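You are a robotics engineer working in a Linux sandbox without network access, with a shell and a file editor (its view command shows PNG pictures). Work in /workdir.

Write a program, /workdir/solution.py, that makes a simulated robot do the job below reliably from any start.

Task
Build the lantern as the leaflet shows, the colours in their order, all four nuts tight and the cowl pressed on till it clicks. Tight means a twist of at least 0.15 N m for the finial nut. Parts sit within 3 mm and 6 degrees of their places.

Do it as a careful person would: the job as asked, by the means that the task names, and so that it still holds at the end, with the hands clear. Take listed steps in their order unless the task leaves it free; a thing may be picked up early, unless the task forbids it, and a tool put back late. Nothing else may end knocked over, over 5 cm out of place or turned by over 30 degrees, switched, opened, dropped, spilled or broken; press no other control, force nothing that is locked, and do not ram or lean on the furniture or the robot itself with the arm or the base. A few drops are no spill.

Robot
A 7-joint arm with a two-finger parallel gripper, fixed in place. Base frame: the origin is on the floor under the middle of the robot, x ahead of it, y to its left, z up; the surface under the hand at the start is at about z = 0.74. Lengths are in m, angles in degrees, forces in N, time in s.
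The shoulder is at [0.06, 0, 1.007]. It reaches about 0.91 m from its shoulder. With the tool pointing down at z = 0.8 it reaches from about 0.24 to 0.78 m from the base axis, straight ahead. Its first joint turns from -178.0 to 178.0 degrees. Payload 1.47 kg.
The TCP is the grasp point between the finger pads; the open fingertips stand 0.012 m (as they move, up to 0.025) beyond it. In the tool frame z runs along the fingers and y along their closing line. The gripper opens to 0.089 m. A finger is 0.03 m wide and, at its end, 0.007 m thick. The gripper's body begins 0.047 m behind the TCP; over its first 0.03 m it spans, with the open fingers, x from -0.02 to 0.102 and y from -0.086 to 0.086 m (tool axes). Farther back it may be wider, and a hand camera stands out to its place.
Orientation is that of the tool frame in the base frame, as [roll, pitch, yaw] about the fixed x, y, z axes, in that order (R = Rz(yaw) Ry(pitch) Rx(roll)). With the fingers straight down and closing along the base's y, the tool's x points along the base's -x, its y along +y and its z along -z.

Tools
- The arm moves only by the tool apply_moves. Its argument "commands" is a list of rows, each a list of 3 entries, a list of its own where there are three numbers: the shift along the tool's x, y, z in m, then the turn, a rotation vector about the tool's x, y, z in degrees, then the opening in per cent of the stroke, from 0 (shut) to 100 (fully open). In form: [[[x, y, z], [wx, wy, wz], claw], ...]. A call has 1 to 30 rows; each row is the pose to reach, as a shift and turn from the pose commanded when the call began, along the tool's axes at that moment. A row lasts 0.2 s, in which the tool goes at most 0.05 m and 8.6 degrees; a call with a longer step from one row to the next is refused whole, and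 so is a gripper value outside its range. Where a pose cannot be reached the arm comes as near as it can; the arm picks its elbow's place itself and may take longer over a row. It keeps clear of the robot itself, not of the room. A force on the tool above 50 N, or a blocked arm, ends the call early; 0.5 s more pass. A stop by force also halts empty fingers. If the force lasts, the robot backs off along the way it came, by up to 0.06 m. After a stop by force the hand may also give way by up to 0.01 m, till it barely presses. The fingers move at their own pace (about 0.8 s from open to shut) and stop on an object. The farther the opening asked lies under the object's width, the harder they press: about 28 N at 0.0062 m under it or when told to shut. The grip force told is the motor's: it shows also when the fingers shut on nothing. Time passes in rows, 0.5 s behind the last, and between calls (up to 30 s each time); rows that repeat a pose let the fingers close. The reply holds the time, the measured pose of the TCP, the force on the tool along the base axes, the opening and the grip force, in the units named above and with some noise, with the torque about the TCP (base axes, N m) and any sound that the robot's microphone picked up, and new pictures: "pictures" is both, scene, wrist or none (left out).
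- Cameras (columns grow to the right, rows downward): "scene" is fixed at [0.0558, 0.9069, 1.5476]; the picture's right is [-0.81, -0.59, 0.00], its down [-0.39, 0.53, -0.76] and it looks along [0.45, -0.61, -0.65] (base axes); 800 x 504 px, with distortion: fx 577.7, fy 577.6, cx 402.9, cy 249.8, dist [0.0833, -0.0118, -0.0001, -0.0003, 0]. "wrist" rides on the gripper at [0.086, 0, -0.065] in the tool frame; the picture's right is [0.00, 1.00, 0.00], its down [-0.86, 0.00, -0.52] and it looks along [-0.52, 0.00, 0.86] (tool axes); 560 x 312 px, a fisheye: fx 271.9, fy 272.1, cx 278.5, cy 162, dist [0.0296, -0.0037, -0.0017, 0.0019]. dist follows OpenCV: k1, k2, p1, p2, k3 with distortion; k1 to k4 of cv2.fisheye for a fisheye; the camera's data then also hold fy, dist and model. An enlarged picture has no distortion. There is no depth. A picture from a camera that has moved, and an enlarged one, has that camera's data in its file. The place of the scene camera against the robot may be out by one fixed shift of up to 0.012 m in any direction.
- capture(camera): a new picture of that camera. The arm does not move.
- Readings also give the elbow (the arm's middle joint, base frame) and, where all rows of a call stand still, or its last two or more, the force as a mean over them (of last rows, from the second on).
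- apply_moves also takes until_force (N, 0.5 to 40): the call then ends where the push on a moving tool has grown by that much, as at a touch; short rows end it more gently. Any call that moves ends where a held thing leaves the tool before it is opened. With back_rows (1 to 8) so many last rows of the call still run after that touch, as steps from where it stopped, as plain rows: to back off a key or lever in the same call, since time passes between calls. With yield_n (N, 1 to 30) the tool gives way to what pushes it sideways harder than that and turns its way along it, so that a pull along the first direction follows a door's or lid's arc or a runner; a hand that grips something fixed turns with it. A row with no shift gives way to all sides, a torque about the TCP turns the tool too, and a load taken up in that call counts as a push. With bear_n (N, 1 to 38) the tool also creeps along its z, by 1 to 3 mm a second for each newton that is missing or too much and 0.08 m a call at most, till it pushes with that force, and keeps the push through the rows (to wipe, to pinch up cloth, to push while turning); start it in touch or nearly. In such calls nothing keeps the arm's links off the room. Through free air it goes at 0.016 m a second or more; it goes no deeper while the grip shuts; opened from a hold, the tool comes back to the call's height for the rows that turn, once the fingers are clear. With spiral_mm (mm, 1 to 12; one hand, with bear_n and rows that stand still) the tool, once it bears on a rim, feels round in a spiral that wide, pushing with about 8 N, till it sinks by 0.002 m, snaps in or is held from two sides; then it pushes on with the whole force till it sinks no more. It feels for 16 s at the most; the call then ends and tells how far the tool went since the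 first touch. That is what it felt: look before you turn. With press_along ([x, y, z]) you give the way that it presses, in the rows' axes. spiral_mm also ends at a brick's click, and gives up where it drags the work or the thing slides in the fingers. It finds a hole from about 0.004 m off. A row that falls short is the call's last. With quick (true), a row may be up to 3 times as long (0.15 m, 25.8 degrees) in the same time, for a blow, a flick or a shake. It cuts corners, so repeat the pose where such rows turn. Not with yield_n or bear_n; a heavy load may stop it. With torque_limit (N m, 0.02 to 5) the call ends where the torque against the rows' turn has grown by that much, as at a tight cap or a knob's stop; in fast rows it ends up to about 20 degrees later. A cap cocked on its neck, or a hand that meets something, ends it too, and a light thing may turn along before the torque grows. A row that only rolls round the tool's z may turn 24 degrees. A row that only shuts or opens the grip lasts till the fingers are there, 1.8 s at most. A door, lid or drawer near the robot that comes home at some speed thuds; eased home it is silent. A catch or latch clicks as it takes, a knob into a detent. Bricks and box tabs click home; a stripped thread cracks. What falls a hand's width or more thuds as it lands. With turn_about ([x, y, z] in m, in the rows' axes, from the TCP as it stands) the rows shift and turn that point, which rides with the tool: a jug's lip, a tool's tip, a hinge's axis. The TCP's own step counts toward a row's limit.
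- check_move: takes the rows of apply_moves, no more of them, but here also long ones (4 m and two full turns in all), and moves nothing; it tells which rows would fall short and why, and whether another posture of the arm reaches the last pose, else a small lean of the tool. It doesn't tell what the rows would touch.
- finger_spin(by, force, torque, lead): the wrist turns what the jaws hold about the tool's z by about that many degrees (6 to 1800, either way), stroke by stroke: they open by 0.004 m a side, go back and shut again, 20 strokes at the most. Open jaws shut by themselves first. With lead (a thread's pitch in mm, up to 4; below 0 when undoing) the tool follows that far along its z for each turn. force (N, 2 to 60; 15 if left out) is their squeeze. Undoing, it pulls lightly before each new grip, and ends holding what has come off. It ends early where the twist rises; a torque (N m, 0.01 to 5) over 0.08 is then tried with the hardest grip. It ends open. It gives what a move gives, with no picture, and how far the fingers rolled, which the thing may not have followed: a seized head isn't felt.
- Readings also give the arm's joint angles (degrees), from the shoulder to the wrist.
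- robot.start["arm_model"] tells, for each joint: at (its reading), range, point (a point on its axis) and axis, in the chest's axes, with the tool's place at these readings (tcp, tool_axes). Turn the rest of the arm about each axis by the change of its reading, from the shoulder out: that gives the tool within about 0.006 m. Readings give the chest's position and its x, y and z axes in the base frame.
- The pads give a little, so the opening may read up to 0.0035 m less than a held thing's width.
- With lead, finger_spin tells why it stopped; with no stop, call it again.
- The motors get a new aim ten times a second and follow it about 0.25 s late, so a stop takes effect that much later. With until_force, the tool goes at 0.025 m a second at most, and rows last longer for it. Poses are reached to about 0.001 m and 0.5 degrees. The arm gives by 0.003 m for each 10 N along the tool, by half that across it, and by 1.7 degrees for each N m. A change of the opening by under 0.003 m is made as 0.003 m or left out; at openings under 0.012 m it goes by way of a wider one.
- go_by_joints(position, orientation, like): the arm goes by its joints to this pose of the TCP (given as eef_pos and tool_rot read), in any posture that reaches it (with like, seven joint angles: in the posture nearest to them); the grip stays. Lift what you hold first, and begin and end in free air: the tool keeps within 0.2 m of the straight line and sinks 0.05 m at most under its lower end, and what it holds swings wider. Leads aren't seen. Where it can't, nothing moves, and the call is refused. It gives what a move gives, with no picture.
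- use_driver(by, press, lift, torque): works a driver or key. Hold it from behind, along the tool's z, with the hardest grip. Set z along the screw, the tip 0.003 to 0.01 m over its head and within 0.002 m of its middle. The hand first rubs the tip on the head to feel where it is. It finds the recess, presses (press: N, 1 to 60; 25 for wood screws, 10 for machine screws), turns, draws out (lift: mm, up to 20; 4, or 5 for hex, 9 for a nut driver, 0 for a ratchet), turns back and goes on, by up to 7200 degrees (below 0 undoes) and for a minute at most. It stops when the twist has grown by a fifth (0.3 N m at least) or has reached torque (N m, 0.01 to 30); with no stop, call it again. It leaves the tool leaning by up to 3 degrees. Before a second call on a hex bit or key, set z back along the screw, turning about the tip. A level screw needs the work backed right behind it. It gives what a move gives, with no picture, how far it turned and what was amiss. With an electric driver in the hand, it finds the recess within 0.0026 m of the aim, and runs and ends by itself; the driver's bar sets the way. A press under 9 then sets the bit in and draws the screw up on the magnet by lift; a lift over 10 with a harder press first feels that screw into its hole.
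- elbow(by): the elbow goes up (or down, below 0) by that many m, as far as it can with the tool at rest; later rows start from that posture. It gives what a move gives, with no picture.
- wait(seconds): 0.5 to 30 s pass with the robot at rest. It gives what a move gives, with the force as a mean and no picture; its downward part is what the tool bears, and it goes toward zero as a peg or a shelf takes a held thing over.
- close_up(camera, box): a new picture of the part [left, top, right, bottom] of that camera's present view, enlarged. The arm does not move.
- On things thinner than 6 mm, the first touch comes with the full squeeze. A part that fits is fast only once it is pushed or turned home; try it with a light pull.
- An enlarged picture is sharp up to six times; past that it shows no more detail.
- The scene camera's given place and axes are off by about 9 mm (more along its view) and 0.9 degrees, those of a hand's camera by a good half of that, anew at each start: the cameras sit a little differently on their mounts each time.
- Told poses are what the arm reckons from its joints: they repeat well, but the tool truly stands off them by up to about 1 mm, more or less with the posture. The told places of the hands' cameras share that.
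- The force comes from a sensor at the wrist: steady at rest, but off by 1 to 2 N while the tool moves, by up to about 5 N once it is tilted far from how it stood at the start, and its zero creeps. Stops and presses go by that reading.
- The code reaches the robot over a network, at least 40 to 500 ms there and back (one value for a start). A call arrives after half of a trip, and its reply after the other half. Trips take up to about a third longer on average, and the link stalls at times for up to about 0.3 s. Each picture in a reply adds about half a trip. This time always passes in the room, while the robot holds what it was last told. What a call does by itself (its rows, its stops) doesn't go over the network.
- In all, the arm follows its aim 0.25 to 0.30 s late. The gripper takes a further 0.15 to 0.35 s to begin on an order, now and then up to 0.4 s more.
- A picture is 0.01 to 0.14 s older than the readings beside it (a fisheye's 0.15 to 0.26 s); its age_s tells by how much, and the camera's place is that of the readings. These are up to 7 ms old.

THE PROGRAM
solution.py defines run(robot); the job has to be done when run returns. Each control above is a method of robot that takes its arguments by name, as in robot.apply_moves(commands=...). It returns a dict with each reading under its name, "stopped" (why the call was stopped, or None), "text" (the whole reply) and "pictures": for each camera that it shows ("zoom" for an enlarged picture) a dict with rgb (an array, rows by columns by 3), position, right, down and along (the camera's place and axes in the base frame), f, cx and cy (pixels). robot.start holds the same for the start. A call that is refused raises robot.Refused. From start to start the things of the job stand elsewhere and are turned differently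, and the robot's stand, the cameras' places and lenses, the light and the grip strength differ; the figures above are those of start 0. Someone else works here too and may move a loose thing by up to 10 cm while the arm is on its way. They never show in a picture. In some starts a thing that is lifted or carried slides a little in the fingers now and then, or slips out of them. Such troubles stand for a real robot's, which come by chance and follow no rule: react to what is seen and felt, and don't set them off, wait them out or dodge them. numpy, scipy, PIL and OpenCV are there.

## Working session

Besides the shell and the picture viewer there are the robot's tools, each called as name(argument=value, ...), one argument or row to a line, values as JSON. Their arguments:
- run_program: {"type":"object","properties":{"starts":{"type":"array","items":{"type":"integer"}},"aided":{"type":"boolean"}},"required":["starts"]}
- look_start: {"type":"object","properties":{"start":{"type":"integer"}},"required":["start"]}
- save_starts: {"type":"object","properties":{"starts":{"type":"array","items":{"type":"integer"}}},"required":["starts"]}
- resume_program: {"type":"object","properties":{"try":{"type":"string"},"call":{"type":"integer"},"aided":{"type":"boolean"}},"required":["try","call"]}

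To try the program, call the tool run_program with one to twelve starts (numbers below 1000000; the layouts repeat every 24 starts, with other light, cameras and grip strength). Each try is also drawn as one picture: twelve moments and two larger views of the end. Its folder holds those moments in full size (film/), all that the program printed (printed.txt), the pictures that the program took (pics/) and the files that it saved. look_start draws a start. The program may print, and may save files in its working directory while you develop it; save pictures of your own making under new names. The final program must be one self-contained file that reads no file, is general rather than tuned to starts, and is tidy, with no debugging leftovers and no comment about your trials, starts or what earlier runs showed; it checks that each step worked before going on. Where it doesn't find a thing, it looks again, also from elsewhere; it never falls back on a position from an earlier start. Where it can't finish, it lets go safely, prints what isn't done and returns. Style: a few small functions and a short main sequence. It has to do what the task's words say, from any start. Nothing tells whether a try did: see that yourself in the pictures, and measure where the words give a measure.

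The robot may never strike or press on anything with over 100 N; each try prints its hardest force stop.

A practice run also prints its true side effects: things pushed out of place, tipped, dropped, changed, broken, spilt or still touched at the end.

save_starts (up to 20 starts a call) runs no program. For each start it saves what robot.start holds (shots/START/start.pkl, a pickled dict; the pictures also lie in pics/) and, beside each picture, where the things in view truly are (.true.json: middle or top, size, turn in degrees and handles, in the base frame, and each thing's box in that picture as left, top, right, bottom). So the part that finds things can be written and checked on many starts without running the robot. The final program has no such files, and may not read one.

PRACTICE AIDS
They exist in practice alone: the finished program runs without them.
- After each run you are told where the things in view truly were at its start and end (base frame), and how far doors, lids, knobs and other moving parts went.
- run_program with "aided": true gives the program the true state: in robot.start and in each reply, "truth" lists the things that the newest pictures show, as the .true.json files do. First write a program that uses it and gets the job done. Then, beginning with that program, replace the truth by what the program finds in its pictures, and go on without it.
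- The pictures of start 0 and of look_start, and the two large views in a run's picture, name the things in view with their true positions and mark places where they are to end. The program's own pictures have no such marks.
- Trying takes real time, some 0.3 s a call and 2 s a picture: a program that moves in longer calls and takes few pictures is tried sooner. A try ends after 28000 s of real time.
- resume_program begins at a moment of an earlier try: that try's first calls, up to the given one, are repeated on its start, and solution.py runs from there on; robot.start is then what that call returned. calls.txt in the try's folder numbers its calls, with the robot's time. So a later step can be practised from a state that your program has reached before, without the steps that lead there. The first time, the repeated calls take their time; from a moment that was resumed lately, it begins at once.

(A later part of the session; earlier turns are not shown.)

```bash
cd /workdir && cat src/p1_* src/p0_* src/p2_* src/p3_*
```

```text
"""Build the lantern of the leaflet: socket, candle, posts, panes, roof, nuts and cowl."""
from contextlib import suppress
from dataclasses import dataclass
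from itertools import product

import cv2
import numpy as np
from numpy.linalg import inv, norm
from scipy.spatial.transform import Rotation

MM = 0.001
TABLE = 0.74
HIGH = TABLE + 0.36
SHOULDER = np.array([0.06, 0.0, 1.007])
STROKE = 0.0888


class Setback(Exception):
    """A step did not work out; it may be tried again."""


class OutOfReach(Setback):
    """The arm did not get to a pose."""


class DeadEnd(Exception):
    """The job cannot go on."""


# ---------------------------------------------------------------- geometry

def pose(shift=(0, 0, 0), turn=(0, 0, 0)):
    """4 x 4 pose (or a stack of them) from a shift and a rotation vector in degrees."""
    shift = np.asarray(shift, float)
    result = np.zeros(shift.shape[:-1] + (4, 4))
    result[..., :3, :3] = Rotation.from_rotvec(np.array(turn, float), degrees=True).as_matrix()
    result[..., :3, 3] = shift
    result[..., 3, 3] = 1
    return result


def six(frame):
    """The shift and the rotation vector of a pose."""
    return np.r_[frame[:3, 3], Rotation.from_matrix(frame[:3, :3]).as_rotvec(degrees=True)]


def nudge(change):
    return pose(change[..., :3], change[..., 3:])


def apply(frame, points):
    return points @ np.swapaxes(frame[..., :3, :3], -1, -2) + frame[..., None, :3, 3]


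def raised(frame, height):
    return pose((0, 0, height)) @ frame


def at_height(frame, height):
    return raised(frame, height - frame[2, 3])


def wrap(angle, period=360):
    return (angle + period / 2) % period - period / 2


def heading(frame):
    """The turn about the vertical, read from the frame's y axis."""
    return np.degrees(np.arctan2(-frame[0, 1], frame[1, 1]))


def lean(frame):
    """How far the frame's z axis leans from the vertical."""
    return np.degrees(np.arccos(np.clip(frame[2, 2], -1, 1)))


def askew(frame):
    return lean(frame) > 3


def fallen(frame):
    return lean(frame) > 45


def tool_pose(point, yaw, tilt=0.0):
    """Fingers down and camera toward yaw; a tilt swings the fingers toward the camera's side."""
    return pose(point, (0, 0, yaw)) @ pose(turn=(180, 0, 0)) @ pose(turn=(0, tilt, 0))


def to_polar(tool):
    """A tool pose as bearing and distance from the shoulder, height, roll and tilt."""
    x, y, _ = tool[:3, 3] - SHOULDER
    bearing, yaw = np.degrees(np.arctan2(y, x)), heading(tool) + 180
    tilt = np.degrees(np.arctan2(tool[2, 0], -tool[2, 2]))
    return np.array([bearing, np.hypot(x, y), tool[2, 3], wrap(yaw - bearing), tilt])


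def from_polar(bearing, distance, height, roll, tilt):
    angle = np.radians(bearing)
    point = (SHOULDER[0] + distance * np.cos(angle), distance * np.sin(angle), height)
    return tool_pose(point, bearing + roll, tilt)


def ring(radius, z, centre=(0, 0), count=32):
    """A level circle of points; lengths in mm, the result in m."""
    angle = np.arange(count) * 2 * np.pi / count
    return MM * np.c_[centre[0] + radius * np.cos(angle), centre[1] + radius * np.sin(angle),
                      np.full(count, z)]


def oblong(half_x, half_y, z, centre=(0, 0)):
    """The corners of a level rectangle; lengths in mm, the result in m."""
    return MM * np.array([(centre[0] + a * half_x, centre[1] + b * half_y, z)
                          for a, b in ((1, 1), (-1, 1), (-1, -1), (1, -1))])


def lattice(xs, ys, zs, step=5):
    """Points that fill a box; lengths in mm, the result in m."""
    axes = [np.linspace(low, high, int(np.ceil((high - low) / step)) + 1) for low, high in (xs, ys, zs)]
    return MM * np.stack(np.meshgrid(*axes), -1).reshape(-1, 3)


import pickle, time, traceback
KEPT = []
LEVEL = 1
def log(*a, level=1):
    with open("log%d.txt" % 2, "a") as f: print(*a, file=f)
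    if level == 1:
        with open("log1.txt", "a") as f: print(*a, file=f)
def keep(view, hand):
    view.n = len(KEPT)
    KEPT.append(dict(picture=view.picture, frame=view.frame, tool=view.tool, pose=hand.pose, width=hand.width, fix=hand.camera_fix, t=hand.reply["t"], q=hand.reply["joint angles"], free=view.free > 0.5, fits=[]))
def dump():
    pickle.dump(KEPT, open("views.pkl", "wb"))
TN={'socket':'candle socket','candle':'votive candle','post':'corner post','roof':'lantern roof','nut':'finial nut','cowl':'chimney cowl'}
class Spy:
    def __init__(self, robot): self.r=robot; self.start=robot.start; self.Refused=robot.Refused; self.truth=None; self.n=0
    def __getattr__(self, name):
        def f(**k):
            self.n+=1
            r=getattr(self.r,name)(**k)
            if r.get("truth"): self.truth=r["truth"]
            if name not in ("apply_moves","capture","close_up") or "bear_n" in k or r.get("heard"): log("    [%d]"%self.n,name,{a:b for a,b in k.items() if a!="commands"},r["text"][:900].replace("\n"," | "),level=2)
            return r
        return f
def note(hand, what, view, kind, frame, support):
    KEPT[view.n]["fits"].append((what, kind.name, frame, support))
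    tr = getattr(hand.robot, "truth", None); e=""
    if isinstance(tr, dict): tr=tr.get("things")
    tr=[t for t in tr or [] if t["name"]==TN.get(kind.name,kind.name)]
    if tr:
        c=lambda t: apply(frame,np.array([[0,0,kind.height/2]]))[0]
        t=min(tr,key=lambda t:norm(t["centre"]-c(t)))
        KEPT[view.n]["truth"]=t
        e="err %s tilt %s/%.0f"%(((c(t)-t["centre"])*1000).round(1),t.get("tilt"),lean(frame))+(" dyaw %.1f"%wrap(heading(frame)-t["yaw"],kind.period) if kind.period else "")
    log("  %s #%d [%s]" % (what, view.n, getattr(hand.robot,"n","")), (frame[:3, 3] * 1000).round(1), "sup %.2f" % support, "t %.0f" % hand.reply["t"], e)
np.set_printoptions(suppress=True, linewidth=200)
def log_truth(hand, kind):
    tr = getattr(hand.robot, "truth", None) or []
    log("  TRUTH", [(t["name"], t["centre"], t.get("tilt")) for t in tr if kind and t["name"]==TN.get(kind.name,kind.name)])
# ---------------------------------------------------------------- pictures

def camera_pose(picture):
    frame = np.eye(4)
    frame[:3] = np.array([picture[key] for key in ("right", "down", "along", "position")]).T
    frame[:3, :3] = Rotation.from_matrix(frame[:3, :3]).as_matrix()
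    return frame


def shrunk(picture, focal):
    """The picture at no more than this focal length."""
    size = len(picture["rgb"])
    scale = round(size * min(1, focal / picture["f"])) / size
    rgb = cv2.resize(picture["rgb"], None, fx=scale, fy=scale, interpolation=cv2.INTER_AREA)
    centre = {key: (picture[key] + 0.5) * scale - 0.5 for key in ("cx", "cy")}
    return {**picture, **centre, "rgb": rgb, "f": picture["f"] * scale}


class View:
    """A picture with the pose of its camera and the patches that the fingers cover."""

    def __init__(self, picture, frame):
        self.picture, self.frame = picture, frame
        self.rgb = picture["rgb"]
        self.free = np.ones(self.rgb.shape[:2], np.float32)
        self.smoothed = {}

    def pixels(self, points, frame=None):
        """Where points of the base frame show in the picture."""
        local = apply(inv(self.frame if frame is None else frame), points)
        lens, off_axis = self.picture, norm(local[..., :2], axis=-1, keepdims=True) + 1e-12
        if lens.get("model") == "fisheye":
            angle = np.arctan2(off_axis, local[..., 2:])
            radius = angle * np.polyval([*lens["dist"][::-1], 1], np.minimum(angle, 1.4) ** 2)
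        else:
            radius = off_axis / np.maximum(local[..., 2:], MM)
        focal = (lens["f"], lens.get("fy", lens["f"]))
        return local[..., :2] / off_axis * radius * focal + (lens["cx"], lens["cy"])

    def cover(self, corners):
        outline = cv2.convexHull(np.clip(self.pixels(corners), -9999, 9999).astype(np.int32))
        cv2.fillConvexPoly(self.free, outline, 0.0)

    def tones(self, blur):
        if blur not in self.smoothed:
            self.smoothed[blur] = cv2.GaussianBlur(np.sqrt(self.rgb / np.float32(255)), (0, 0), blur)
        return self.smoothed[blur]

    def sees(self, pixels):
        return sample(self.free, pixels) > 0.99


def sample(image, pixels):
    """The image's values at a table of pixel positions; zero outside it."""
    table = np.asarray(pixels, np.float32)
    values = cv2.remap(image, table.reshape(-1, table.shape[-2], 2), None, cv2.INTER_LINEAR)
    return values.reshape(table.shape[:-1] + image.shape[2:])


def edge_points(view, shape, frame, gap=6):
    """Points on the edges that a shape shows, in its own frame, with the outward normals in the
    picture and the change of colour to expect from outside to inside.

    A shape is a list of (style, change, corners): a "solid" shows the outline of its corners,
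    a "stump" that outline without its foot; "top" and "under" are loops on a face that looks that way.
    """
    found, camera = [], (inv(frame) @ view.frame)[:3, 3]
    for style, change, corners in shape:
        facing = {"top": 1, "under": -1}.get(style)
        if facing and facing * (camera[2] - corners[0, 2]) < 0.2 * norm(camera - corners[0]):
            continue
        spots = np.float32(view.pixels(apply(frame, corners)))
        order = np.arange(len(corners)) if facing else cv2.convexHull(spots, returnPoints=False)[:, 0]
        outward = np.sign(cv2.contourArea(spots[order], True)) * np.array([1, -1])
        for i, j in zip(order, np.roll(order, -1)):
            run = spots[j] - spots[i]
            at_foot = max(corners[i, 2], corners[j, 2]) == corners[:, 2].min()
            if norm(run) > 0.1 and not (style == "stump" and at_foot):
                count = int(np.clip(norm(run) / gap, 1, 100))
                found += [(corners[i] + (corners[j] - corners[i]) * (k + 0.5) / count,
                           run[::-1] * outward / norm(run), change) for k in range(count)]
    return [np.array(column) for column in zip(*found)]


def contrast(step, changes):
    """How much of a step in colour goes the expected way; all of it where no way is expected."""
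    return np.where(changes.any(axis=-1), np.maximum((step * changes).sum(axis=-1), 0), norm(step, axis=-1))


def nearest_edges(view, spots, normals, changes, reach):
    """How far along each normal the best edge lies, in pixels, and whether there is one."""
    offsets = np.arange(-reach - 1.5, reach + 1.6, 0.5)
    lines = spots[:, None] + normals[:, None] * offsets[:, None]
    tangents = (normals[:, ::-1] * (1, -1))[:, None]
    profile = sum(sample(view.tones(1.0), lines + tangents * side) for side in (-2, 0, 2)) / 3
    slope, offsets = contrast(profile[:, :-2] - profile[:, 2:], changes[:, None]), offsets[1:-1]
    best = np.argmax((slope * np.exp(-0.5 * (offsets / reach) ** 2))[:, 1:-1], axis=1) + 1
    before, peak, after = (slope[np.arange(len(best)), best + k] for k in (-1, 0, 1))
    fraction = 0.5 * (before - after) / np.minimum(before - 2 * peak + after, -1e-9)
    found = (peak >= np.maximum(before, after)) & (peak > 0.01) & view.sees(lines).all(axis=1)
    return offsets[best] + 0.5 * np.clip(fraction, -1, 1), found


def solve(misses, values, spread, scale):
    """Robust Gauss-Newton steps on misses(values), with a pull of the values toward zero."""
    for _ in range(4):
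        miss = misses(values)
        slopes = np.array([misses(values + step) - miss for step in np.diag(spread) * 0.001]).T / 0.001
        weighted = slopes.T * (0.25 / (1 + (miss / scale) ** 2))
        change = np.linalg.solve(weighted @ slopes + np.eye(len(values)), weighted @ miss + values / spread)
        values = values - change * spread
    return values


def fit_edges(views, shape, frames, values, spread, reaches):
    """Tune values till the shape lies on the pictures' edges; frames(values, view) gives the poses
    of the shape and of the camera. Returns the values and the share of the edges that were met."""
    for reach in reaches:
        matches, visible = [], 0
        for view in views:
            frame, camera = frames(values, view)
            points, normals, changes = edge_points(view, shape, view.frame @ inv(camera) @ frame)
            spots = view.pixels(apply(frame, points), camera)
            offsets, found = nearest_edges(view, spots, normals, changes, reach)
            edges = spots + normals * offsets[:, None]
            matches.append((view, points[found], edges[found], normals[found]))
            visible += view.sees(spots).sum()

        def misses(trial):
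            parts = []
            for view, points, edges, normals in matches:
                frame, camera = frames(trial, view)
                parts.append(((view.pixels(apply(frame, points), camera) - edges) * normals).sum(axis=1))
            return np.concatenate(parts)

        values = solve(misses, values, spread, max(0.7, reach / 4))
    return values, (np.abs(misses(values)) < 1.5).sum() / max(visible, 30)


def best_shift(view, shape, guess, pivot, spans):
    """The change of pose about the pivot, within the spans, that lays the shape on the most edges."""
    points, normals, changes = edge_points(view, shape, guess, gap=12)
    points = apply(inv(pivot) @ guess, points)
    step = np.clip(max(spans[:3]) / 10, 0.4 * MM, 1.5 * MM)
    steps = [step] * 3 + [np.degrees(step / norm(np.cross(axis, points), axis=1).max()) for axis in np.eye(3)]
    counts = [min(int(span / size), 20) for span, size in zip(spans, steps)]
    axes = [np.linspace(-span, span, 2 * count + 1) * (count > 0) for span, count in zip(spans, counts)]
    shifts = np.stack(np.meshgrid(*axes), -1).reshape(-1, 6)
    width = max(1.5, 0.6 * step * view.picture["f"] / norm(guess[:3, 3] - view.frame[:3, 3]))
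    tones, scores = view.tones(round(width * 0.6, 1)), []
    for batch in np.array_split(shifts, len(shifts) // 2000 + 1):
        spots = view.pixels(apply(pivot @ nudge(batch), points))
        outer, inner = spots + normals * width, spots - normals * width
        strength = contrast(sample(tones, inner) - sample(tones, outer), changes)
        scores.append((strength / (strength + 0.08) * view.sees(outer) * view.sees(inner)).mean(axis=1))
    return shifts[np.argmax(np.concatenate(scores))]


def locate(views, shape, guess, spans, spread, pivot=None):
    """The pose of a shape near a guess, and the share of its edges that the pictures bear out.

    spans and spread tell how far to search and how far the guess may be out, as shifts in mm and
    turns in degrees along the axes of the pivot.
    """
    pivot = guess if pivot is None else pivot
    units = np.array([MM] * 3 + [1] * 3)

    def frames(change, view):
        return pivot @ nudge(change) @ inv(pivot) @ guess, view.frame

    change = best_shift(views[-1], shape, guess, pivot, units * spans) if any(spans) else np.zeros(6)
    change, support = fit_edges(views, shape, frames, change, units * spread + 1e-7, (9, 5, 3, 2))
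    return frames(change, views[0])[0], support


# ---------------------------------------------------------------- the hand

def finger_reach(opening):
    """How far the fingertips stand beyond the TCP; the fingers swing on 55 mm links."""
    return np.sqrt(0.055 ** 2 - (opening / 2 - 0.0095) ** 2) - 0.030


def finger_boxes(opening):
    """The fingers and their links, as x, y and z ranges in the tool frame, in mm."""
    gap, tip = opening / 2 / MM, finger_reach(opening) / MM
    right = [((-15, 15), (gap, gap + 7.5), (tip - 28, tip)),
             ((-15, 15), (gap, gap + 19), (tip - 48, tip - 26)),
             ((-18, 18), (gap, gap + 33), (tip - 60, tip - 42)),
             ((-18, 18), (gap, 0.8 * gap + 55), (-95, tip - 52))]
    return right + [(x, (-y[1], -y[0]), z) for x, y, z in right]


BODY_BOXES = [((-22, 22), (-50, 50), (-80, -47)), ((-36, 36), (-52, 52), (-125, -77)),
              ((-45, 45), (-45, 45), (-260, -125)), ((-62, -30), (-21, 21), (-130, -84)),
              ((70, 108), (-16, 16), (-95, -52)), ((35, 80), (-7, 7), (-125, -75))]


class Hand:
    """Moves the tool to poses of the base frame, and takes pictures with its camera."""

    def __init__(self, robot):
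        self.robot, self.heard = robot, ""
        self.note(robot.start)
        self.aim = self.pose.copy()
        self.opening, self.load = STROKE, None
        self.lens = robot.start["pictures"]["wrist"]
        self.mount = inv(self.pose) @ camera_pose(self.lens)
        self.camera_fix = np.eye(4)

    def note(self, reply):
        self.reply, self.width = reply, reply["width"]
        self.heard += str(reply.get("heard", ""))
        self.pose = pose(reply["eef_pos"], Rotation.from_euler("xyz", reply["tool_rot"], True).as_rotvec(True))
        return reply

    def call(self, control, **arguments):
        """Use a control that moves the tool by itself."""
        self.note(getattr(self.robot, control)(**arguments))
        self.aim = self.pose.copy()
        return self.reply

    def rows(self, path):
        changes = [six(inv(self.aim) @ frame) for frame in path]
        return [[list(change[:3]), list(change[3:]), 100 * self.opening / STROKE] for change in changes]

    def path(self, start, goal, step):
        """Poses on an arc round the shoulder, turning the way that the last joint allows."""
        first, last = to_polar(start), to_polar(goal)
        joint = self.reply["joint angles"][6]
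        if start is self.aim:
            first[3] = wrap(first[3] + joint) - joint
        last[0] = first[0] + wrap(last[0] - first[0])
        bearing, distance, height, roll, tilt = last - first
        length = norm([np.radians(bearing) * max(first[1], last[1]), distance, height])
        count = int(max(length / step, norm([bearing + roll, tilt]) / 7.5)) + 1
        return [from_polar(*(first + (last - first) * k / count)) for k in range(1, count + 1)]

    def follow(self, path, **options):
        """Run through the poses; tells whether the tool got to the end."""
        while path:
            count = 22 if len(path) > 30 or norm(six(inv(self.aim) @ path[-1])[3:]) > 120 else 30
            stretch, path = [self.aim] + path[:count], path[count:]
            self.note(self.robot.apply_moves(commands=self.rows(stretch[1:]), **options))
            log("    move", np.round(self.pose[:3, 3] / MM, 1), self.reply["wrist_force"], self.width, (self.reply["stopped"] or "")[:90], self.reply.get("heard", ""), level=2)  #dbg
            self.aim = stretch[-1]
            if "out of reach" in self.reply["text"]:
                log("  NOTE", self.reply["text"][self.reply["text"].index("out of reach"):][:200].replace("\n", "|"), self.reply["joint angles"])  #dbg
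                self.aim = self.pose.copy()
                raise OutOfReach("the arm does not get there")
            if self.reply["stopped"]:
                self.aim = self.stopping_place(stretch)
                return False
        return True

    def stopping_place(self, stretch):
        """The pose on the stretch that lies nearest to the tool."""
        places = [a @ nudge(six(inv(a) @ b) * share) for a, b in zip(stretch, stretch[1:])
                  for share in np.linspace(0, 1, 21)]
        misses = [norm(six(inv(self.pose) @ place) * [1, 1, 1, MM, MM, MM]) for place in places]
        return places[np.argmin(misses)] if min(misses) < 3 * MM else self.pose.copy()

    def glide(self, *goals, step=0.035):
        """Go through free air by way of the goals, and come to rest."""
        path, start = [], self.aim
        for goal in goals:
            path += self.path(start, goal, step)
            start = goal
        if not self.follow(path + [start] * 2):
            raise Setback("the arm was stopped: " + self.reply["stopped"])
        miss = six(inv(self.aim) @ self.pose)
        log("    miss", (miss * ([1000] * 3 + [1] * 3)).round(2), level=2)  #dbg
        if norm(miss[:3]) > 0.007 or norm(miss[3:]) > 3:
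            self.aim = self.pose.copy()
            raise Setback("the arm fell short")
        self.aim = self.aim @ nudge(0.3 * miss)

    def head_for(self, *goals):
        """Glide as far toward the goals as the arm gets."""
        with suppress(Setback):
            self.glide(*goals, step=0.045)

    def change_posture(self, goal):
        """Rise, and go by the joints to a high goal: in a plain posture if that reaches it, else in any."""
        self.head_for(*climb(self.aim, HIGH))
        bearing, _, _, roll, _ = to_polar(goal)
        log("  NOTE posture", self.reply["joint angles"], self.reply["t"], to_polar(goal).round(2))  #dbg
        angles = Rotation.from_matrix(goal[:3, :3]).as_euler("xyz", degrees=True)
        for wish in ({"like": [bearing, -5, 0, 105, 0, 80, -roll]}, {}):
            with suppress(self.robot.Refused):
                self.call("go_by_joints", position=list(goal[:3, 3]), orientation=list(angles), **wish)
                break
        log("  NOTE now", self.reply["joint angles"])  #dbg

    def straighten(self):
        """Where the elbow has strayed or the wrist has flipped, go back to the plain posture."""
        _, _, elbow, _, wrist, _, _ = self.reply["joint angles"]
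        if max(abs(elbow), abs(wrist)) > 30:
            self.change_posture(from_polar(np.clip(to_polar(self.aim)[0], -90, 90), 0.45, HIGH, 0, 0))

    def feel(self, goal, force, step=0.004):
        """Go to the goal unless something resists with this force; tells whether the way was free."""
        return self.follow(self.path(self.aim, goal, step), until_force=force)

    def set_opening(self, opening, pause=0):
        """Open or shut the fingers, after a pause of so many rows."""
        rows = self.rows([self.aim] * pause)
        self.opening = float(np.clip(opening, 0, STROKE))
        self.note(self.robot.apply_moves(commands=rows + self.rows([self.aim])))

    def look(self, points=None):
        """A picture of the hand's camera, enlarged to the given points if there are any."""
        if points is None:
            picture = self.robot.capture(camera="wrist")["pictures"]["wrist"]
        else:
            spots = View(self.lens, self.pose @ self.mount @ self.camera_fix).pixels(points)
            size = np.array(self.lens["rgb"].shape[1::-1])
            low = np.clip(spots.min(axis=0), 0, size - 40)
            high = np.clip(spots.max(axis=0), low + 40, size)
            picture = self.robot.close_up(camera="wrist", box=[int(v) for v in (*low, *high)])["pictures"]["zoom"]
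            picture = shrunk(picture, 600)
        view = View(picture, camera_pose(picture) @ self.camera_fix)
        view.tool = camera_pose(picture) @ inv(self.mount)
        margin = (-7, 7) if points is None else (-0.5, 0.5)
        for box in finger_boxes(self.width):
            view.cover(apply(view.tool, lattice(*np.add(box, margin), step=15)))
        keep(view, self)  #dbg
        return view
```

```bash
cd /workdir && cat src/p4_* src/p5_*
```

```text
# ---------------------------------------------------------------- the parts

@dataclass(eq=False)
class Kind:
    """What is known of a sort of part, in mm. Its frame stands at the middle of its foot, z up."""
    name: str
    looks: list                 # (material, points): what a survey sees at these points
    bulk: np.ndarray            # points that the hand has to keep clear of
    shape: list = None          # its edges, for edge_points
    period: float = 0           # it looks alike after this turn; 0 for a round part
    width: float = 0            # what it measures between the fingers
    band: tuple = None          # the heights between which the fingers touch it
    rest: float = 0             # how high its foot stands above the table where it is laid out
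    stand: np.ndarray = None    # its share of the rack that it stands in
    lift: float = 10            # how far it has to go straight up to come free
    travel: float = 0           # how far above its seat it first meets the lantern
    proud: float = 0            # how far above its seat it stays till it is screwed or pressed home
    gap: float = 0              # how far apart the fingertips are when they press on its top
    guises: tuple = ()          # (pose over the table, period, looks) for other ways in which it may be found
    leans: tuple = (0,)         # the angles from upright at which it can come to rest

    @property
    def slack(self):
        """How far it can slide in the fingers, in m."""
        return (self.band[1] - self.band[0]) * MM

    @property
    def height(self):
        return self.bulk[:, 2].max()

    @property
    def outline(self):
        return np.vstack([corners for _, _, corners in self.shape])

    def spot(self, frame, height):
        """The level pose under the middle of the part, at this height."""
        x, y, _ = apply(frame, np.array([[0, 0, self.height / 2]]))[0]
        return pose((x, y, height), (0, 0, heading(frame)))

    def resting(self, angle):
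        """Its pose on a table at the origin, with its top leaning toward x by the angle."""
        frame = pose(turn=(0, angle, 0)) @ pose((0, 0, -self.height / 2))
        return raised(frame, -apply(frame, self.outline)[:, 2].min())


@dataclass
class Load:
    """A part in the fingers."""
    kind: Kind
    held: np.ndarray            # its pose in the tool's frame
    origin: np.ndarray          # where it was taken from


def disc(radius, z):
    return np.vstack([ring(radius, z, count=12), ring(radius / 2, z, count=6)])


def border(half_x, half_y, z, step=20):
    points = lattice((-half_x, half_x), (-half_y, half_y), (z, z), step)
    return points[(np.abs(points[:, :2]) / MM > (half_x - 0.1, half_y - 0.1)).any(axis=1)]


def lathe(*profile, centre=(0, 0), count=32):
    """Points on a round body, from (radius, height) pairs."""
    return np.vstack([ring(radius, z, centre, count) for radius, z in profile])


def block(half_x, half_y, *heights):
    return np.vstack([oblong(half_x, half_y, z) for z in heights])


def pane(colour, tint):
    return Kind(colour + " pane", period=180, width=4, band=(70, 100), rest=12, lift=45, travel=100,
                looks=[(colour, lattice((-36, 36), (0, 0), (44, 92), 24)),
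                       ("not " + colour, np.vstack([lattice((-48, 48), (0, 0), (68, 92), 96),
                                                    lattice((-36, 36), (0, 0), (108, 108), 24)])),
                       ("wood", lattice((-44, 44), (-16, 16), (12, 12), 88))],
                bulk=lattice((-41, 41), (-2, 2), (10, 100), 8), stand=lattice((-50, 50), (-25, 25), (20, 20), 8),
                shape=[("stump", np.array(tint), np.vstack([block(41.3, 1.8, 20, 98), oblong(39.7, 1.7, 99.5)])),
                       ("top", ANY, oblong(39.7, 1.7, 99.5))])


# Changes of colour across an edge, from outside to inside.
ANY, DARKER = np.zeros(3), np.full(3, -0.58)
WARMER, CREAMIER = np.array([0.6, 0.2, -0.8]), np.array([0.75, 0.3, -0.55])

CORNERS = [(48, 48), (48, -48), (-48, 48), (-48, -48)]
RECESSES = [("top", DARKER, ring(23.14, 18))] + [("top", DARKER, oblong(10.38, 10.38, 18, at)) for at in CORNERS]
ROD_TIPS = [("stump", WARMER, lathe((3, 120), (3, 132), (2, 134), centre=at, count=16)) for at in CORNERS]
LEANING = pose(turn=(0, 30, 0))

LEAFLET = Kind("leaflet", period=360, bulk=apply(LEANING, lattice((0, 0), (-210, 210), (0, 297), 10)),
               looks=[("paper", apply(LEANING, lattice((0, 0), (-200, 200), (8, 8), 20))),
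                      ("table", lattice((-15, -15), (-200, 200), (0, 0), 40)),
                      ("table", lattice((20, 40), (-235, 235), (0, 0), 470))])
BASE = Kind("base", period=90, shape=[("solid", DARKER, block(74.8, 74.8, 0, 10))],
            looks=[("black", border(66, 66, 16)), ("black", disc(40, 16)), ("not black", border(85, 85, 16))],
            bulk=np.vstack([lattice((-75, 75), (-75, 75), (18, 18), 8)]
                           + [ring(3, z, at, 6) for at in CORNERS for z in range(22, 135, 8)]))
SOCKET = Kind("socket", leans=(0, 90, 180), width=44.5, band=(6.5, 20), travel=4, gap=30,
              bulk=lathe((22.3, 0), (22.3, 10), (22.3, 20)),
              looks=[("brass", ring(17, 16, count=12)), ("table", ring(33, 4, count=12))],
              shape=[("solid", WARMER, lathe((21.3, 0), (22.3, 1), (22.3, 19.2))), ("top", ANY, ring(21.9, 19.7)),
                     ("top", DARKER, ring(19.3, 19.7)), ("under", ANY, ring(21.5, 0.2))])
CANDLE = Kind("candle", leans=(0, 90), width=37, band=(21, 43), travel=17, gap=13,
              looks=[("wax", disc(12, 40)), ("table", ring(36, 24, count=12))],
              bulk=lathe((18.5, 0), (18.5, 15), (18.5, 30), (18.5, 45), (1, 54)),
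              shape=[("solid", CREAMIER, lathe((17.1, 0), (18.5, 1.4), (18.5, 42.3), (16, 45)))])
STANDING_POST = [("black", lattice((0, 0), (0, 0), (10, 100), 30)), ("not black", ring(24, 100, count=12))]
LYING_POST = [("black", lattice((-4, -4), (0, 0), (6, 99), 16)), ("black", lattice((0, 0), (-6, 6), (6, 99), 16)),
              ("not black", lattice((-4, -4), (-24, 24), (5, 100), 48)),
              ("not black", lattice((-4, -4), (0, 0), (-18, 123), 141))]
POST = Kind("post", leans=(0, 70, 90), period=90, width=20, band=(72, 105), rest=25, lift=45, travel=120, gap=12,
            looks=STANDING_POST + [("wood", ring(22, 0, count=12))],
            guises=[(pose(), 0, STANDING_POST)] + [(pose((-0.0525, 0, z), (0, 90, 0)), 180, LYING_POST) for z in (0.01, 0.035)],
            bulk=lattice((-10, 10), (-10, 10), (0, 105), 10),
            stand=np.vstack([lattice((-30, 30), (-30, 30), (0, 0), 8), lathe((3, 12), (3, 24), (3, 35), count=4)]),
            shape=[("solid", DARKER, np.vstack([oblong(9, 9, 0), block(10, 10, 1, 105)])),
                   ("top", DARKER, oblong(3.4, 3.4, 105))])
GREEN, RED = pane("green", (-0.58, 0.79, -0.21)), pane("red", (0.8, -0.53, -0.27))
YELLOW, BLUE = pane("yellow", (0.46, 0.36, -0.82)), pane("blue", (-0.47, -0.35, 0.82))
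PANES = (GREEN, RED, YELLOW, BLUE)
ROOF = Kind("roof", leans=(0, 15), period=90, width=32, band=(31, 52), travel=16,
            looks=[("copper", border(62, 62, 4)), ("table", border(80, 80, 4))],
            guises=[(pose((0, 0, 0.03), (0, 4, 0)), 90,
                     [("copper", border(62, 62, 4)), ("not copper", border(80, 80, 4))])],
            bulk=np.vstack([lattice((-70, 70), (-70, 70), (6, 6), 8), lathe((28, 16), (16, 28), (16, 40), (16, 52))]
                           + [border(70, 70, z, 10) for z in range(-100, 0, 10)]),
            shape=[("solid", WARMER, block(70, 70, 0, 5)), ("top", DARKER, ring(12.85, 52))]
            + [("top", DARKER, ring(3.8, 5, at, 16)) for at in CORNERS])
NUT = Kind("nut", leans=(0, 90, 180), width=24.6, band=(1.5, 11), travel=10, proud=6.2, bulk=lathe((12.3, 0), (12.3, 11), (3, 19)),
           looks=[("brass", disc(6, 12)), ("table", ring(20, 4, count=12))],
           shape=[("solid", WARMER, lathe((12.3, 0), (12.3, 10.9), (9.7, 14.9), (7.9, 16.6), (5.6, 17.8), (2.9, 18.6))),
                  ("under", DARKER, ring(3.2, 0))])
COWL = Kind("cowl", leans=(0, 90, 144, 180), width=41.6, band=(2, 15), travel=10, proud=1.5, bulk=lathe((21, 0), (21, 14), (4, 27)),
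            looks=[("copper", ring(14, 16, count=12)), ("table", ring(31, 4, count=12))],
            shape=[("solid", WARMER, lathe((20.4, 0), (20.8, 14.1))), ("top", ANY, ring(20.8, 14.1)),
                   ("top", ANY, ring(3.2, 26.9, count=16)), ("under", ANY, ring(16.2, 0))])

# The leaflet's steps: each part with its seat on the base; x points away from the robot, y to the left.
STEPS = [(kind, pose(np.multiply(seat, MM), (0, 0, turn))) for kind, seat, turn in (
    [(SOCKET, (0, 0, 14), 0), (CANDLE, (0, 0, 17.5), 0)]
    + [(POST, (*at, 14), 0) for at in CORNERS]
    + [(GREEN, (0, 48, 18), 0), (RED, (48, 0, 18), 90), (YELLOW, (0, -48, 18), 0), (BLUE, (-48, 0, 18), 90)]
    + [(ROOF, (0, 0, 119), 0)]
    + [(NUT, (*at, 125), 0) for at in CORNERS]
    + [(COWL, (0, 0, 161), 0)])]


# ---------------------------------------------------------------- finding things on the table

# Ranges of lightness, strength of colour and hue, all measured against the table's colour.
MATERIALS = {"table": ((-0.6, 0.5), (-1, 0.07), (-999, 999)), "black": ((-9, -0.8), (-1, 0.3), (-999, 999)),
             "paper": ((-0.3, 9), (0.07, 0.35), (10, 75)), "wax": ((0.15, 9), (0.1, 0.45), (40, 85)),
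             "copper": ((-9, 9), (0.45, 9), (32, 54)), "brass": ((-9, 9), (0.3, 9), (60, 88)),
             "yellow": ((-9, 9), (0.4, 9), (60, 82)), "green": ((-9, 9), (0.2, 9), (84, 165)),
             "blue": ((-9, 9), (0.2, 9), (-130, -25)), "red": ((-9, 9), (0.4, 9), (-15, 33)),
             "wood": ((-0.7, 0.7), (0.35, 0.9), (44, 64))}


def log_colours(view):
    return np.log(cv2.GaussianBlur(view.rgb + np.float32(8), (0, 0), 0.7))


def table_colour(views, centre):
    """The commonest colour in the arm's working range toward the centre."""
    points = apply(pose((SHOULDER[0], 0, TABLE), (0, 0, to_polar(pose(centre))[0])), lattice((380, 700), (-300, 300), (0, 0), 25))
    colours = np.vstack([sample(log_colours(view), view.pixels(points))[view.sees(view.pixels(points))]
                         for view in views])
    red, green, blue = colours.T
    traits = np.c_[red - green, blue - green, green / 8]
    alike = norm(traits[:, None] - traits, axis=2) < 0.05
    return np.median(colours[alike[np.argmax(alike.sum(axis=1))]], axis=0)


def materials(view, colour):
    """For each material, the pixels that show it."""
    red, green, blue = np.moveaxis(log_colours(view) - colour, -1, 0)
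    traits = green, np.hypot(red - green, green - blue), np.degrees(np.arctan2(green - blue, red - green))
    masks = {name: np.all([(low < trait) & (trait < high) for trait, (low, high) in zip(traits, ranges)], axis=0)
             for name, ranges in MATERIALS.items()}
    masks.update({"not " + name: ~mask for name, mask in masks.items()})
    return {name: mask * view.free for name, mask in masks.items()}


class Survey:
    """Maps of what the table holds, made from several pictures."""
    CELL = 0.004

    def __init__(self, views, centre):
        self.views, self.spots, self.maps = views, {}, {}
        steps = np.arange(-0.7, 0.7, self.CELL)
        self.grid = np.dstack(np.meshgrid(centre[0] + steps, centre[1] + steps, 0.0))
        self.colour = table_colour(views, centre)
        self.masks = [materials(view, self.colour) for view in views]
        top = cv2.morphologyEx(np.uint8(self.share("table", TABLE) > 0.5), cv2.MORPH_OPEN, np.ones((9, 9)))
        patches = cv2.findContours(top, cv2.RETR_EXTERNAL, cv2.CHAIN_APPROX_SIMPLE)[0]
        outline = cv2.convexHull(np.vstack([patch for patch in patches if cv2.contourArea(patch) > top.sum() / 20]))
        self.room = cv2.erode(cv2.fillConvexPoly(np.zeros_like(top), outline, 1), np.ones((7, 7)))
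        self.room[norm((self.grid - SHOULDER)[..., :2], axis=2) > 0.92] = 0

    def share(self, material, height):
        """For each cell, the share of the pictures that show this material at this height."""
        level = round(height / self.CELL)
        if level not in self.spots:
            self.spots[level] = [np.float32(view.pixels(self.grid + (0, 0, level * self.CELL))) for view in self.views]
        if (material, level) not in self.maps:
            shown = sum(sample(masks[material], spots) for masks, spots in zip(self.masks, self.spots[level]))
            seen = sum(sample(view.free, spots) for view, spots in zip(self.views, self.spots[level]))
            self.maps[material, level] = shown / np.maximum(seen, 1)
        return self.maps[material, level]

    def fit(self, looks, stance):
        """For each cell, how well the pictures agree with a part that stands or lies there in this way."""
        score = np.float32(self.room | (looks is LEAFLET.looks))
        for material, points in looks:
            score *= sum(np.roll(self.share(material, z), (-round(y / self.CELL), -round(x / self.CELL)), (0, 1))
                         for x, y, z in apply(stance, points)) / len(points)
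        return cv2.GaussianBlur(score, (0, 0), 0.6)

    def occupy(self, points):
        """Rule out the room that these points take up."""
        for column, row in np.rint((points[:, :2] - self.grid[0, 0, :2]) / self.CELL).astype(int):
            cv2.circle(self.room, (column, row), 3, 0, -1)

    def find(self, kind, count, doubts=()):
        """The likeliest poses of such parts; other guises and doubted places count for less."""
        guises = [(pose((0, 0, kind.rest * MM)), kind.period * (kind is not POST), kind.looks), *kind.guises]
        ways = [(looks, pose((0, 0, TABLE), (0, 0, yaw)) @ stance)
                for stance, period, looks in guises for yaw in range(0, max(period, 1), 4)]
        scores = np.array([self.fit(looks, stance) * (1 if looks is kind.looks else 0.5) for looks, stance in ways])
        best, found = scores.max(axis=0), []
        if doubts:
            best[np.any([norm(self.grid[..., :2] - place[:2], axis=2) < 0.05 for place in doubts], axis=0)] *= 0.6
        while len(found) < count and best.max() > 0.12:
            cell = np.unravel_index(np.argmax(best), best.shape)
            log("  find", kind.name, "%.2f" % best[cell], self.grid[cell].round(3), "lean %.0f" % lean(ways[scores.argmax(axis=0)[cell]][1]), level=2)  #dbg
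            found.append(pose(self.grid[cell]) @ ways[scores.argmax(axis=0)[cell]][1])
            self.occupy(apply(found[-1], kind.bulk))
            best *= self.room
        return found


def look_round(hand, centre, shift):
    """Pictures of the whole table, from far and near by turns; shift moves the viewpoints."""
    bearings = to_polar(tool_pose(centre, 0))[0] + np.arange(-60, 46, 15) + 5 * shift
    if to_polar(hand.aim)[0] > bearings.mean():
        bearings = bearings[::-1]
    views = []
    for k, bearing in enumerate(bearings):
        distance, tilt = (0.47, 38) if k % 2 else (0.39, 26)
        hand.head_for(from_polar(bearing, distance + 0.03 * shift, HIGH, 0, tilt))
        views.append(hand.look())
    return views


def viewpoint(point, distance, yaw, tilt):
    """The tool pose from which the camera sees the point at this distance, clear of the fingers."""
    sight = np.array([0.086, 0, -0.065]) + distance * np.array([-0.4, 0, 0.917])
    return tool_pose(point, yaw, tilt) @ pose(-sight)


def calibrate(hand, base, far_views):
    """Find out how the camera truly sits on the hand, from views all round the base.
    Returns the base's pose."""
    centre, bearing, views = raised(base, 0.04)[:3, 3], to_polar(base)[0], []
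    for distance, roll, tilt, aside in ((0.34, 0, 25, 0), (0.29, 0, 0, 0.12), (0.28, -45, 0, 0), (0.28, -135, 0, 0),
                                        (0.36, -90, 0, 0), (0.29, 0, 0, -0.12), (0.28, 45, 0, 0), (0.28, 135, 0, 0)):
        hand.head_for(viewpoint(centre, distance, bearing + roll, tilt) @ pose((0, aside, 0)))
        views.append(hand.look(apply(base, np.vstack([oblong(85, 85, 10), oblong(55, 55, 134)]))))

    def frames(values, view):
        return base @ nudge(values[:6]), view.frame @ nudge(values[6:])

    spread = np.array([0.02, 0.02, 0.0005, 0.1, 0.1, 5, 0.01, 0.01, 0.01, 0.6, 0.6, 0.6])
    values, _ = fit_edges(far_views, BASE.shape, frames, np.zeros(12), spread, (9, 5))
    values, _ = fit_edges(views, BASE.shape, frames, values, spread, (30, 15, 8))
    values, support = fit_edges(views, RECESSES + ROD_TIPS, frames, values, spread, (14, 8, 5, 3, 3, 2))
    log("calibrated", (values * np.tile([1000] * 3 + [1] * 3, 2)).round(2), "%.2f" % support, six(base @ nudge(values[:6])).round(4))  #dbg
    if support < 0.4:
        raise Setback("the base did not show clearly")
    hand.camera_fix = hand.camera_fix @ nudge(values[6:])
    return base @ nudge(values[:6])
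```

```bash
cd /workdir && cat src/p6_* src/p7_*
```

```text
# ---------------------------------------------------------------- choosing how to hold things

TILTS = (-31, 66)           # how far the tool may tilt near the table
HOPELESS = 100              # the price of what cannot be done


def wrist(tool):
    """Where the arm's wrist joint stands for a pose of the tool."""
    flange = tool[:3, 3] - 0.247 * tool[:3, 2]
    inward = SHOULDER - flange
    inward -= (inward @ tool[:3, 2]) * tool[:3, 2]
    return flange + 0.076 * inward / norm(inward)


def overreach(tool):
    """By how much the pose lies beyond the arm's comfortable reach; below zero within it."""
    return norm(wrist(tool) - SHOULDER) - 0.622


def strain(tool):
    """A price for stretching the arm beyond its comfortable reach."""
    return (max(overreach(tool), 0) / 0.004) ** 2 + HOPELESS * (overreach(tool) > 0.023)


def within_reach(tool):
    """The pose, drawn in toward the shoulder as far as need be."""
    place = to_polar(tool)
    while overreach(from_polar(*place)) > 0 and place[1] > 0.3:
        place[1] -= 2 * MM
    return from_polar(*place)


def climb(tool, height):
    """The way up from a pose to a height: straight, as long as the arm reaches."""
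    levels = np.linspace(tool[2, 3], max(height, tool[2, 3]), 5)[1:]
    return [within_reach(at_height(tool, level)) for level in levels]


def above_table(tool, width, table):
    """The pose, raised as far as the hand needs to grip at this width without touching the table."""
    corners = np.vstack([lattice(*box, step=999) for box in finger_boxes(width) + BODY_BOXES])
    return raised(tool, max(0, table + 1.5 * MM - apply(tool, corners)[:, 2].min()))


def clearance(tool, opening, obstacles):
    """The least distance from the hand and the wrist to the obstacles' points."""
    joint = wrist(tool)
    room = min(norm(obstacles - joint, axis=1).min() - 0.095, joint[2] - TABLE - 0.055)
    points = apply(inv(tool), obstacles[norm(obstacles - tool[:3, 3], axis=1) < 0.3])[:, None] / MM
    boxes = np.array(finger_boxes(opening) + BODY_BOXES)
    outside = np.maximum(boxes[..., 0] - points, points - boxes[..., 1])
    return (MM * (norm(np.maximum(outside, 0), axis=-1) + np.minimum(outside.max(axis=-1), 0))).min(initial=room)


def awkwardness(tool, rise, opening, obstacles):
    """A price for a pose from which the tool has to rise straight: high if it is out of reach or
    cramped, a little if it is rolled or tilted, and more if the tilt stretches the wrist out."""
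    _, _, _, roll, tilt = to_polar(tool)
    backed_off = tool @ pose((0, 0, -0.05))
    price = (roll / 100) ** 2 + 10 * (abs(roll) > 150) + abs(tilt) / 10
    price += (max(0, tilt * np.cos(np.radians(roll)) - 25) / 10) ** 2
    price += max(strain(tool), strain(backed_off), strain(raised(tool, rise)))
    price += HOPELESS * (abs(roll) > 168 or not TILTS[0] < tilt < TILTS[1])
    if price < HOPELESS:
        room = min(clearance(tool, opening, obstacles), clearance(backed_off, opening, obstacles))
        price += (max(0, 0.014 - room) / 0.003) ** 2 + HOPELESS * (room < 0)
    return price


def grasp(kind, frame, yaw, tilt):
    """The tool pose at which the pads lie on the part's band, or on its waist if it has fallen over."""
    low, high = np.multiply(kind.band, MM)
    tip = finger_reach(kind.width * MM)
    if fallen(frame):
        waist = apply(frame, np.array([[0, 0, max(low, high / 2)]]))[0]
        tool = tool_pose(waist, yaw, tilt) @ pose((0, 0, 0.009 - tip))
        return above_table(tool, kind.width * MM, apply(frame, kind.outline)[:, 2].min())
    foot, middle = apply(frame, np.array([[0, 0, low], [0, 0, (low + high) / 2]]))
    tool = tool_pose(middle, yaw, tilt) @ pose((0.3 * tilt * MM, 0, (high - low) / 2 - tip))
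    corners = apply(tool, np.array([[-0.015, 0, tip], [0.015, 0, tip]]))
    return raised(tool, foot[2] - corners[:, 2].min())


def likenesses(frame, period):
    """The poses in which a part of this period looks the same as in the given one."""
    return [frame @ pose(turn=(0, 0, turn)) for turn in np.arange(0, 360, period or 15)]


def cheapest(options):
    return min(options, key=lambda option: option[0])


def best_seating(kind, seat, held, obstacles):
    """The price and the pose of the seat's likeness that the hand can best put the held part in."""
    rise, opening = kind.travel * MM + kind.slack, (kind.width + 10) * MM
    return cheapest([(awkwardness(frame @ inv(held), rise, opening, obstacles), frame)
                     for frame in likenesses(seat, kind.period)])


def best_parking(load, spots, obstacles):
    """The price and the pose in which the load is best put on one of the spots: as upright as can be."""
    kind, options = load.kind, []
    for rank, spot in enumerate(spots):
        for angle, place in product(kind.leans, likenesses(spot, 0)):
            if angle < lean(load.origin) + 20:
                frame = place @ kind.resting(angle)
                tool = above_table(frame @ inv(load.held), kind.width * MM, spot[2, 3])
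                price = rank / 3 + angle / 3 + awkwardness(tool, 0.05, (kind.width + 12) * MM, obstacles)
                options.append((price, frame))
    return cheapest(options)


def sequel(kind, frame, seat, tool, obstacles):
    """A price for what has to follow a grasp: righting the part, taking it anew, or seating it."""
    tilt = to_polar(tool)[4]
    if fallen(frame):
        righting = (lean(frame) if lean(frame) < 135 else 90) * np.sign(-tool[:3, 1] @ frame[:3, 1])
        return 30 * (not TILTS[0] < tilt + righting < TILTS[1])
    if askew(frame):
        return 40 * abs(tool[:3, 1] @ frame[:3, 2])
    if kind.period:
        return best_seating(kind, seat, inv(tool) @ frame, obstacles)[0]
    return 8 * (abs(tilt) > 2)


def best_grasp(kind, frame, seat, obstacles):
    """The price, yaw and tilt of the best way to take a part, and its pose as that grasp sees it."""
    if abs(frame[2, 2]) > 0.85:
        ways = [(heading(like), frame if kind is ROOF else like)
                for like in likenesses(frame, 0 if kind is ROOF else kind.period)]
    else:
        ends = [frame] + [frame @ pose((0, 0, kind.height), (180, 0, 0))] * (kind is POST)
        ways = [(heading(end) + turn, end) for end in ends for turn in (0, 180)]
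    options = []
    for tilt in sorted(range(-30, 61, 5), key=abs):
        for yaw, like in ways:
            tool = grasp(kind, like, yaw, tilt)
            price = awkwardness(tool, kind.lift * MM, (kind.width + 14) * MM, obstacles)
            if price < HOPELESS:
                price += sequel(kind, like, seat, tool, obstacles)
            options.append((price, yaw, tilt, like))
        if cheapest(options)[0] < abs(tilt) / 10 + 0.5:
            break
    return cheapest(options)


# ---------------------------------------------------------------- the workbench

class Bench:
    """What stands where: the base, the parts that are fitted, the loose ones, the leaflet and the racks."""

    def __init__(self, hand):
        self.hand = hand
        camera = camera_pose(hand.robot.start["pictures"]["scene"])
        self.centre = camera[:3, 3] + camera[:3, 2] * (TABLE - camera[2, 3]) / camera[2, 2]
        self.base, self.surveys = None, 0
        self.loose, self.fitted = [], []
        self.leaflets, self.racks = [], []
        self.doubts = []            # places where a part seemed to be, but was not
        self.upset = set()          # the kinds of part that may have fallen over

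    def survey(self):
        """Look over the table for all that is still to be fitted."""
        hand = self.hand
        hand.head_for(*climb(hand.aim, HIGH))
        hand.straighten()
        views = look_round(hand, self.centre, (0, 1, -1)[self.surveys % 3])
        self.surveys += 1
        if self.base is None:
            self.set_out(views)
        survey = Survey(views, self.centre)
        survey.occupy(np.vstack([apply(self.base, BASE.bulk)] + self.leaflets))
        self.bare = survey.grid[::9, ::9][cv2.erode(survey.room, np.ones((31, 31)))[::9, ::9] > 0]
        wanted = [kind for kind, _ in STEPS[len(self.fitted):]]
        self.loose = []
        for kind in sorted(set(wanted), key=lambda kind: (not kind.rest, kind is not ROOF, -kind.width, kind.name)):
            if self.racks and not kind.rest and kind is not ROOF:
                survey.occupy(np.vstack(self.racks))
            self.loose += [(kind, raised(frame, self.top - TABLE))
                           for frame in survey.find(kind, wanted.count(kind), self.doubts)]
        self.racks = self.racks or [apply(frame, kind.stand) for kind, frame in self.loose if kind.rest]

    def set_out(self, views):
        """Find the base and the leaflet, and turn the base's x away from the robot."""
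        survey = Survey(views, self.centre)
        bases, leaflets = survey.find(BASE, 1), survey.find(LEAFLET, 1)
        if not bases:
            raise Setback("the base was not found")
        base = calibrate(self.hand, bases[0], views)
        self.base = min(likenesses(base, 90), key=lambda frame: abs(wrap(heading(frame) - to_polar(base)[0])))
        self.top = self.base[2, 3]
        self.leaflets = [apply(frame, LEAFLET.bulk) for frame in leaflets]
        for view in views:
            view.frame = camera_pose(view.picture) @ self.hand.camera_fix

    def obstacles(self):
        things = [(BASE, self.base)] + self.fitted + self.loose
        return np.vstack([apply(frame, kind.bulk) for kind, frame in things] + self.leaflets + self.racks)

    def free_spots(self):
        """Bare places in easy reach, the best first."""
        obstacles = self.obstacles()[::3, :2]

        def price(spot):
            room = norm(obstacles - spot[:2], axis=1).min()
            return abs(norm((spot - SHOULDER)[:2]) - 0.52) + 0.3 * norm((spot - self.centre)[:2]) - 5 * min(room, 0.11)

        return [pose(spot + (0, 0, self.top)) for spot in sorted(self.bare, key=price)[:10]]

    def pop(self, kind):
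        """Take the nearest loose part of a kind off the list; those that lie come last."""
        choices = [(to_polar(frame)[1] + fallen(frame), k) for k, (other, frame) in enumerate(self.loose) if other is kind]
        if not choices:
            raise Setback(f"no {kind.name} was found")
        return self.loose.pop(min(choices)[1])[1]
```

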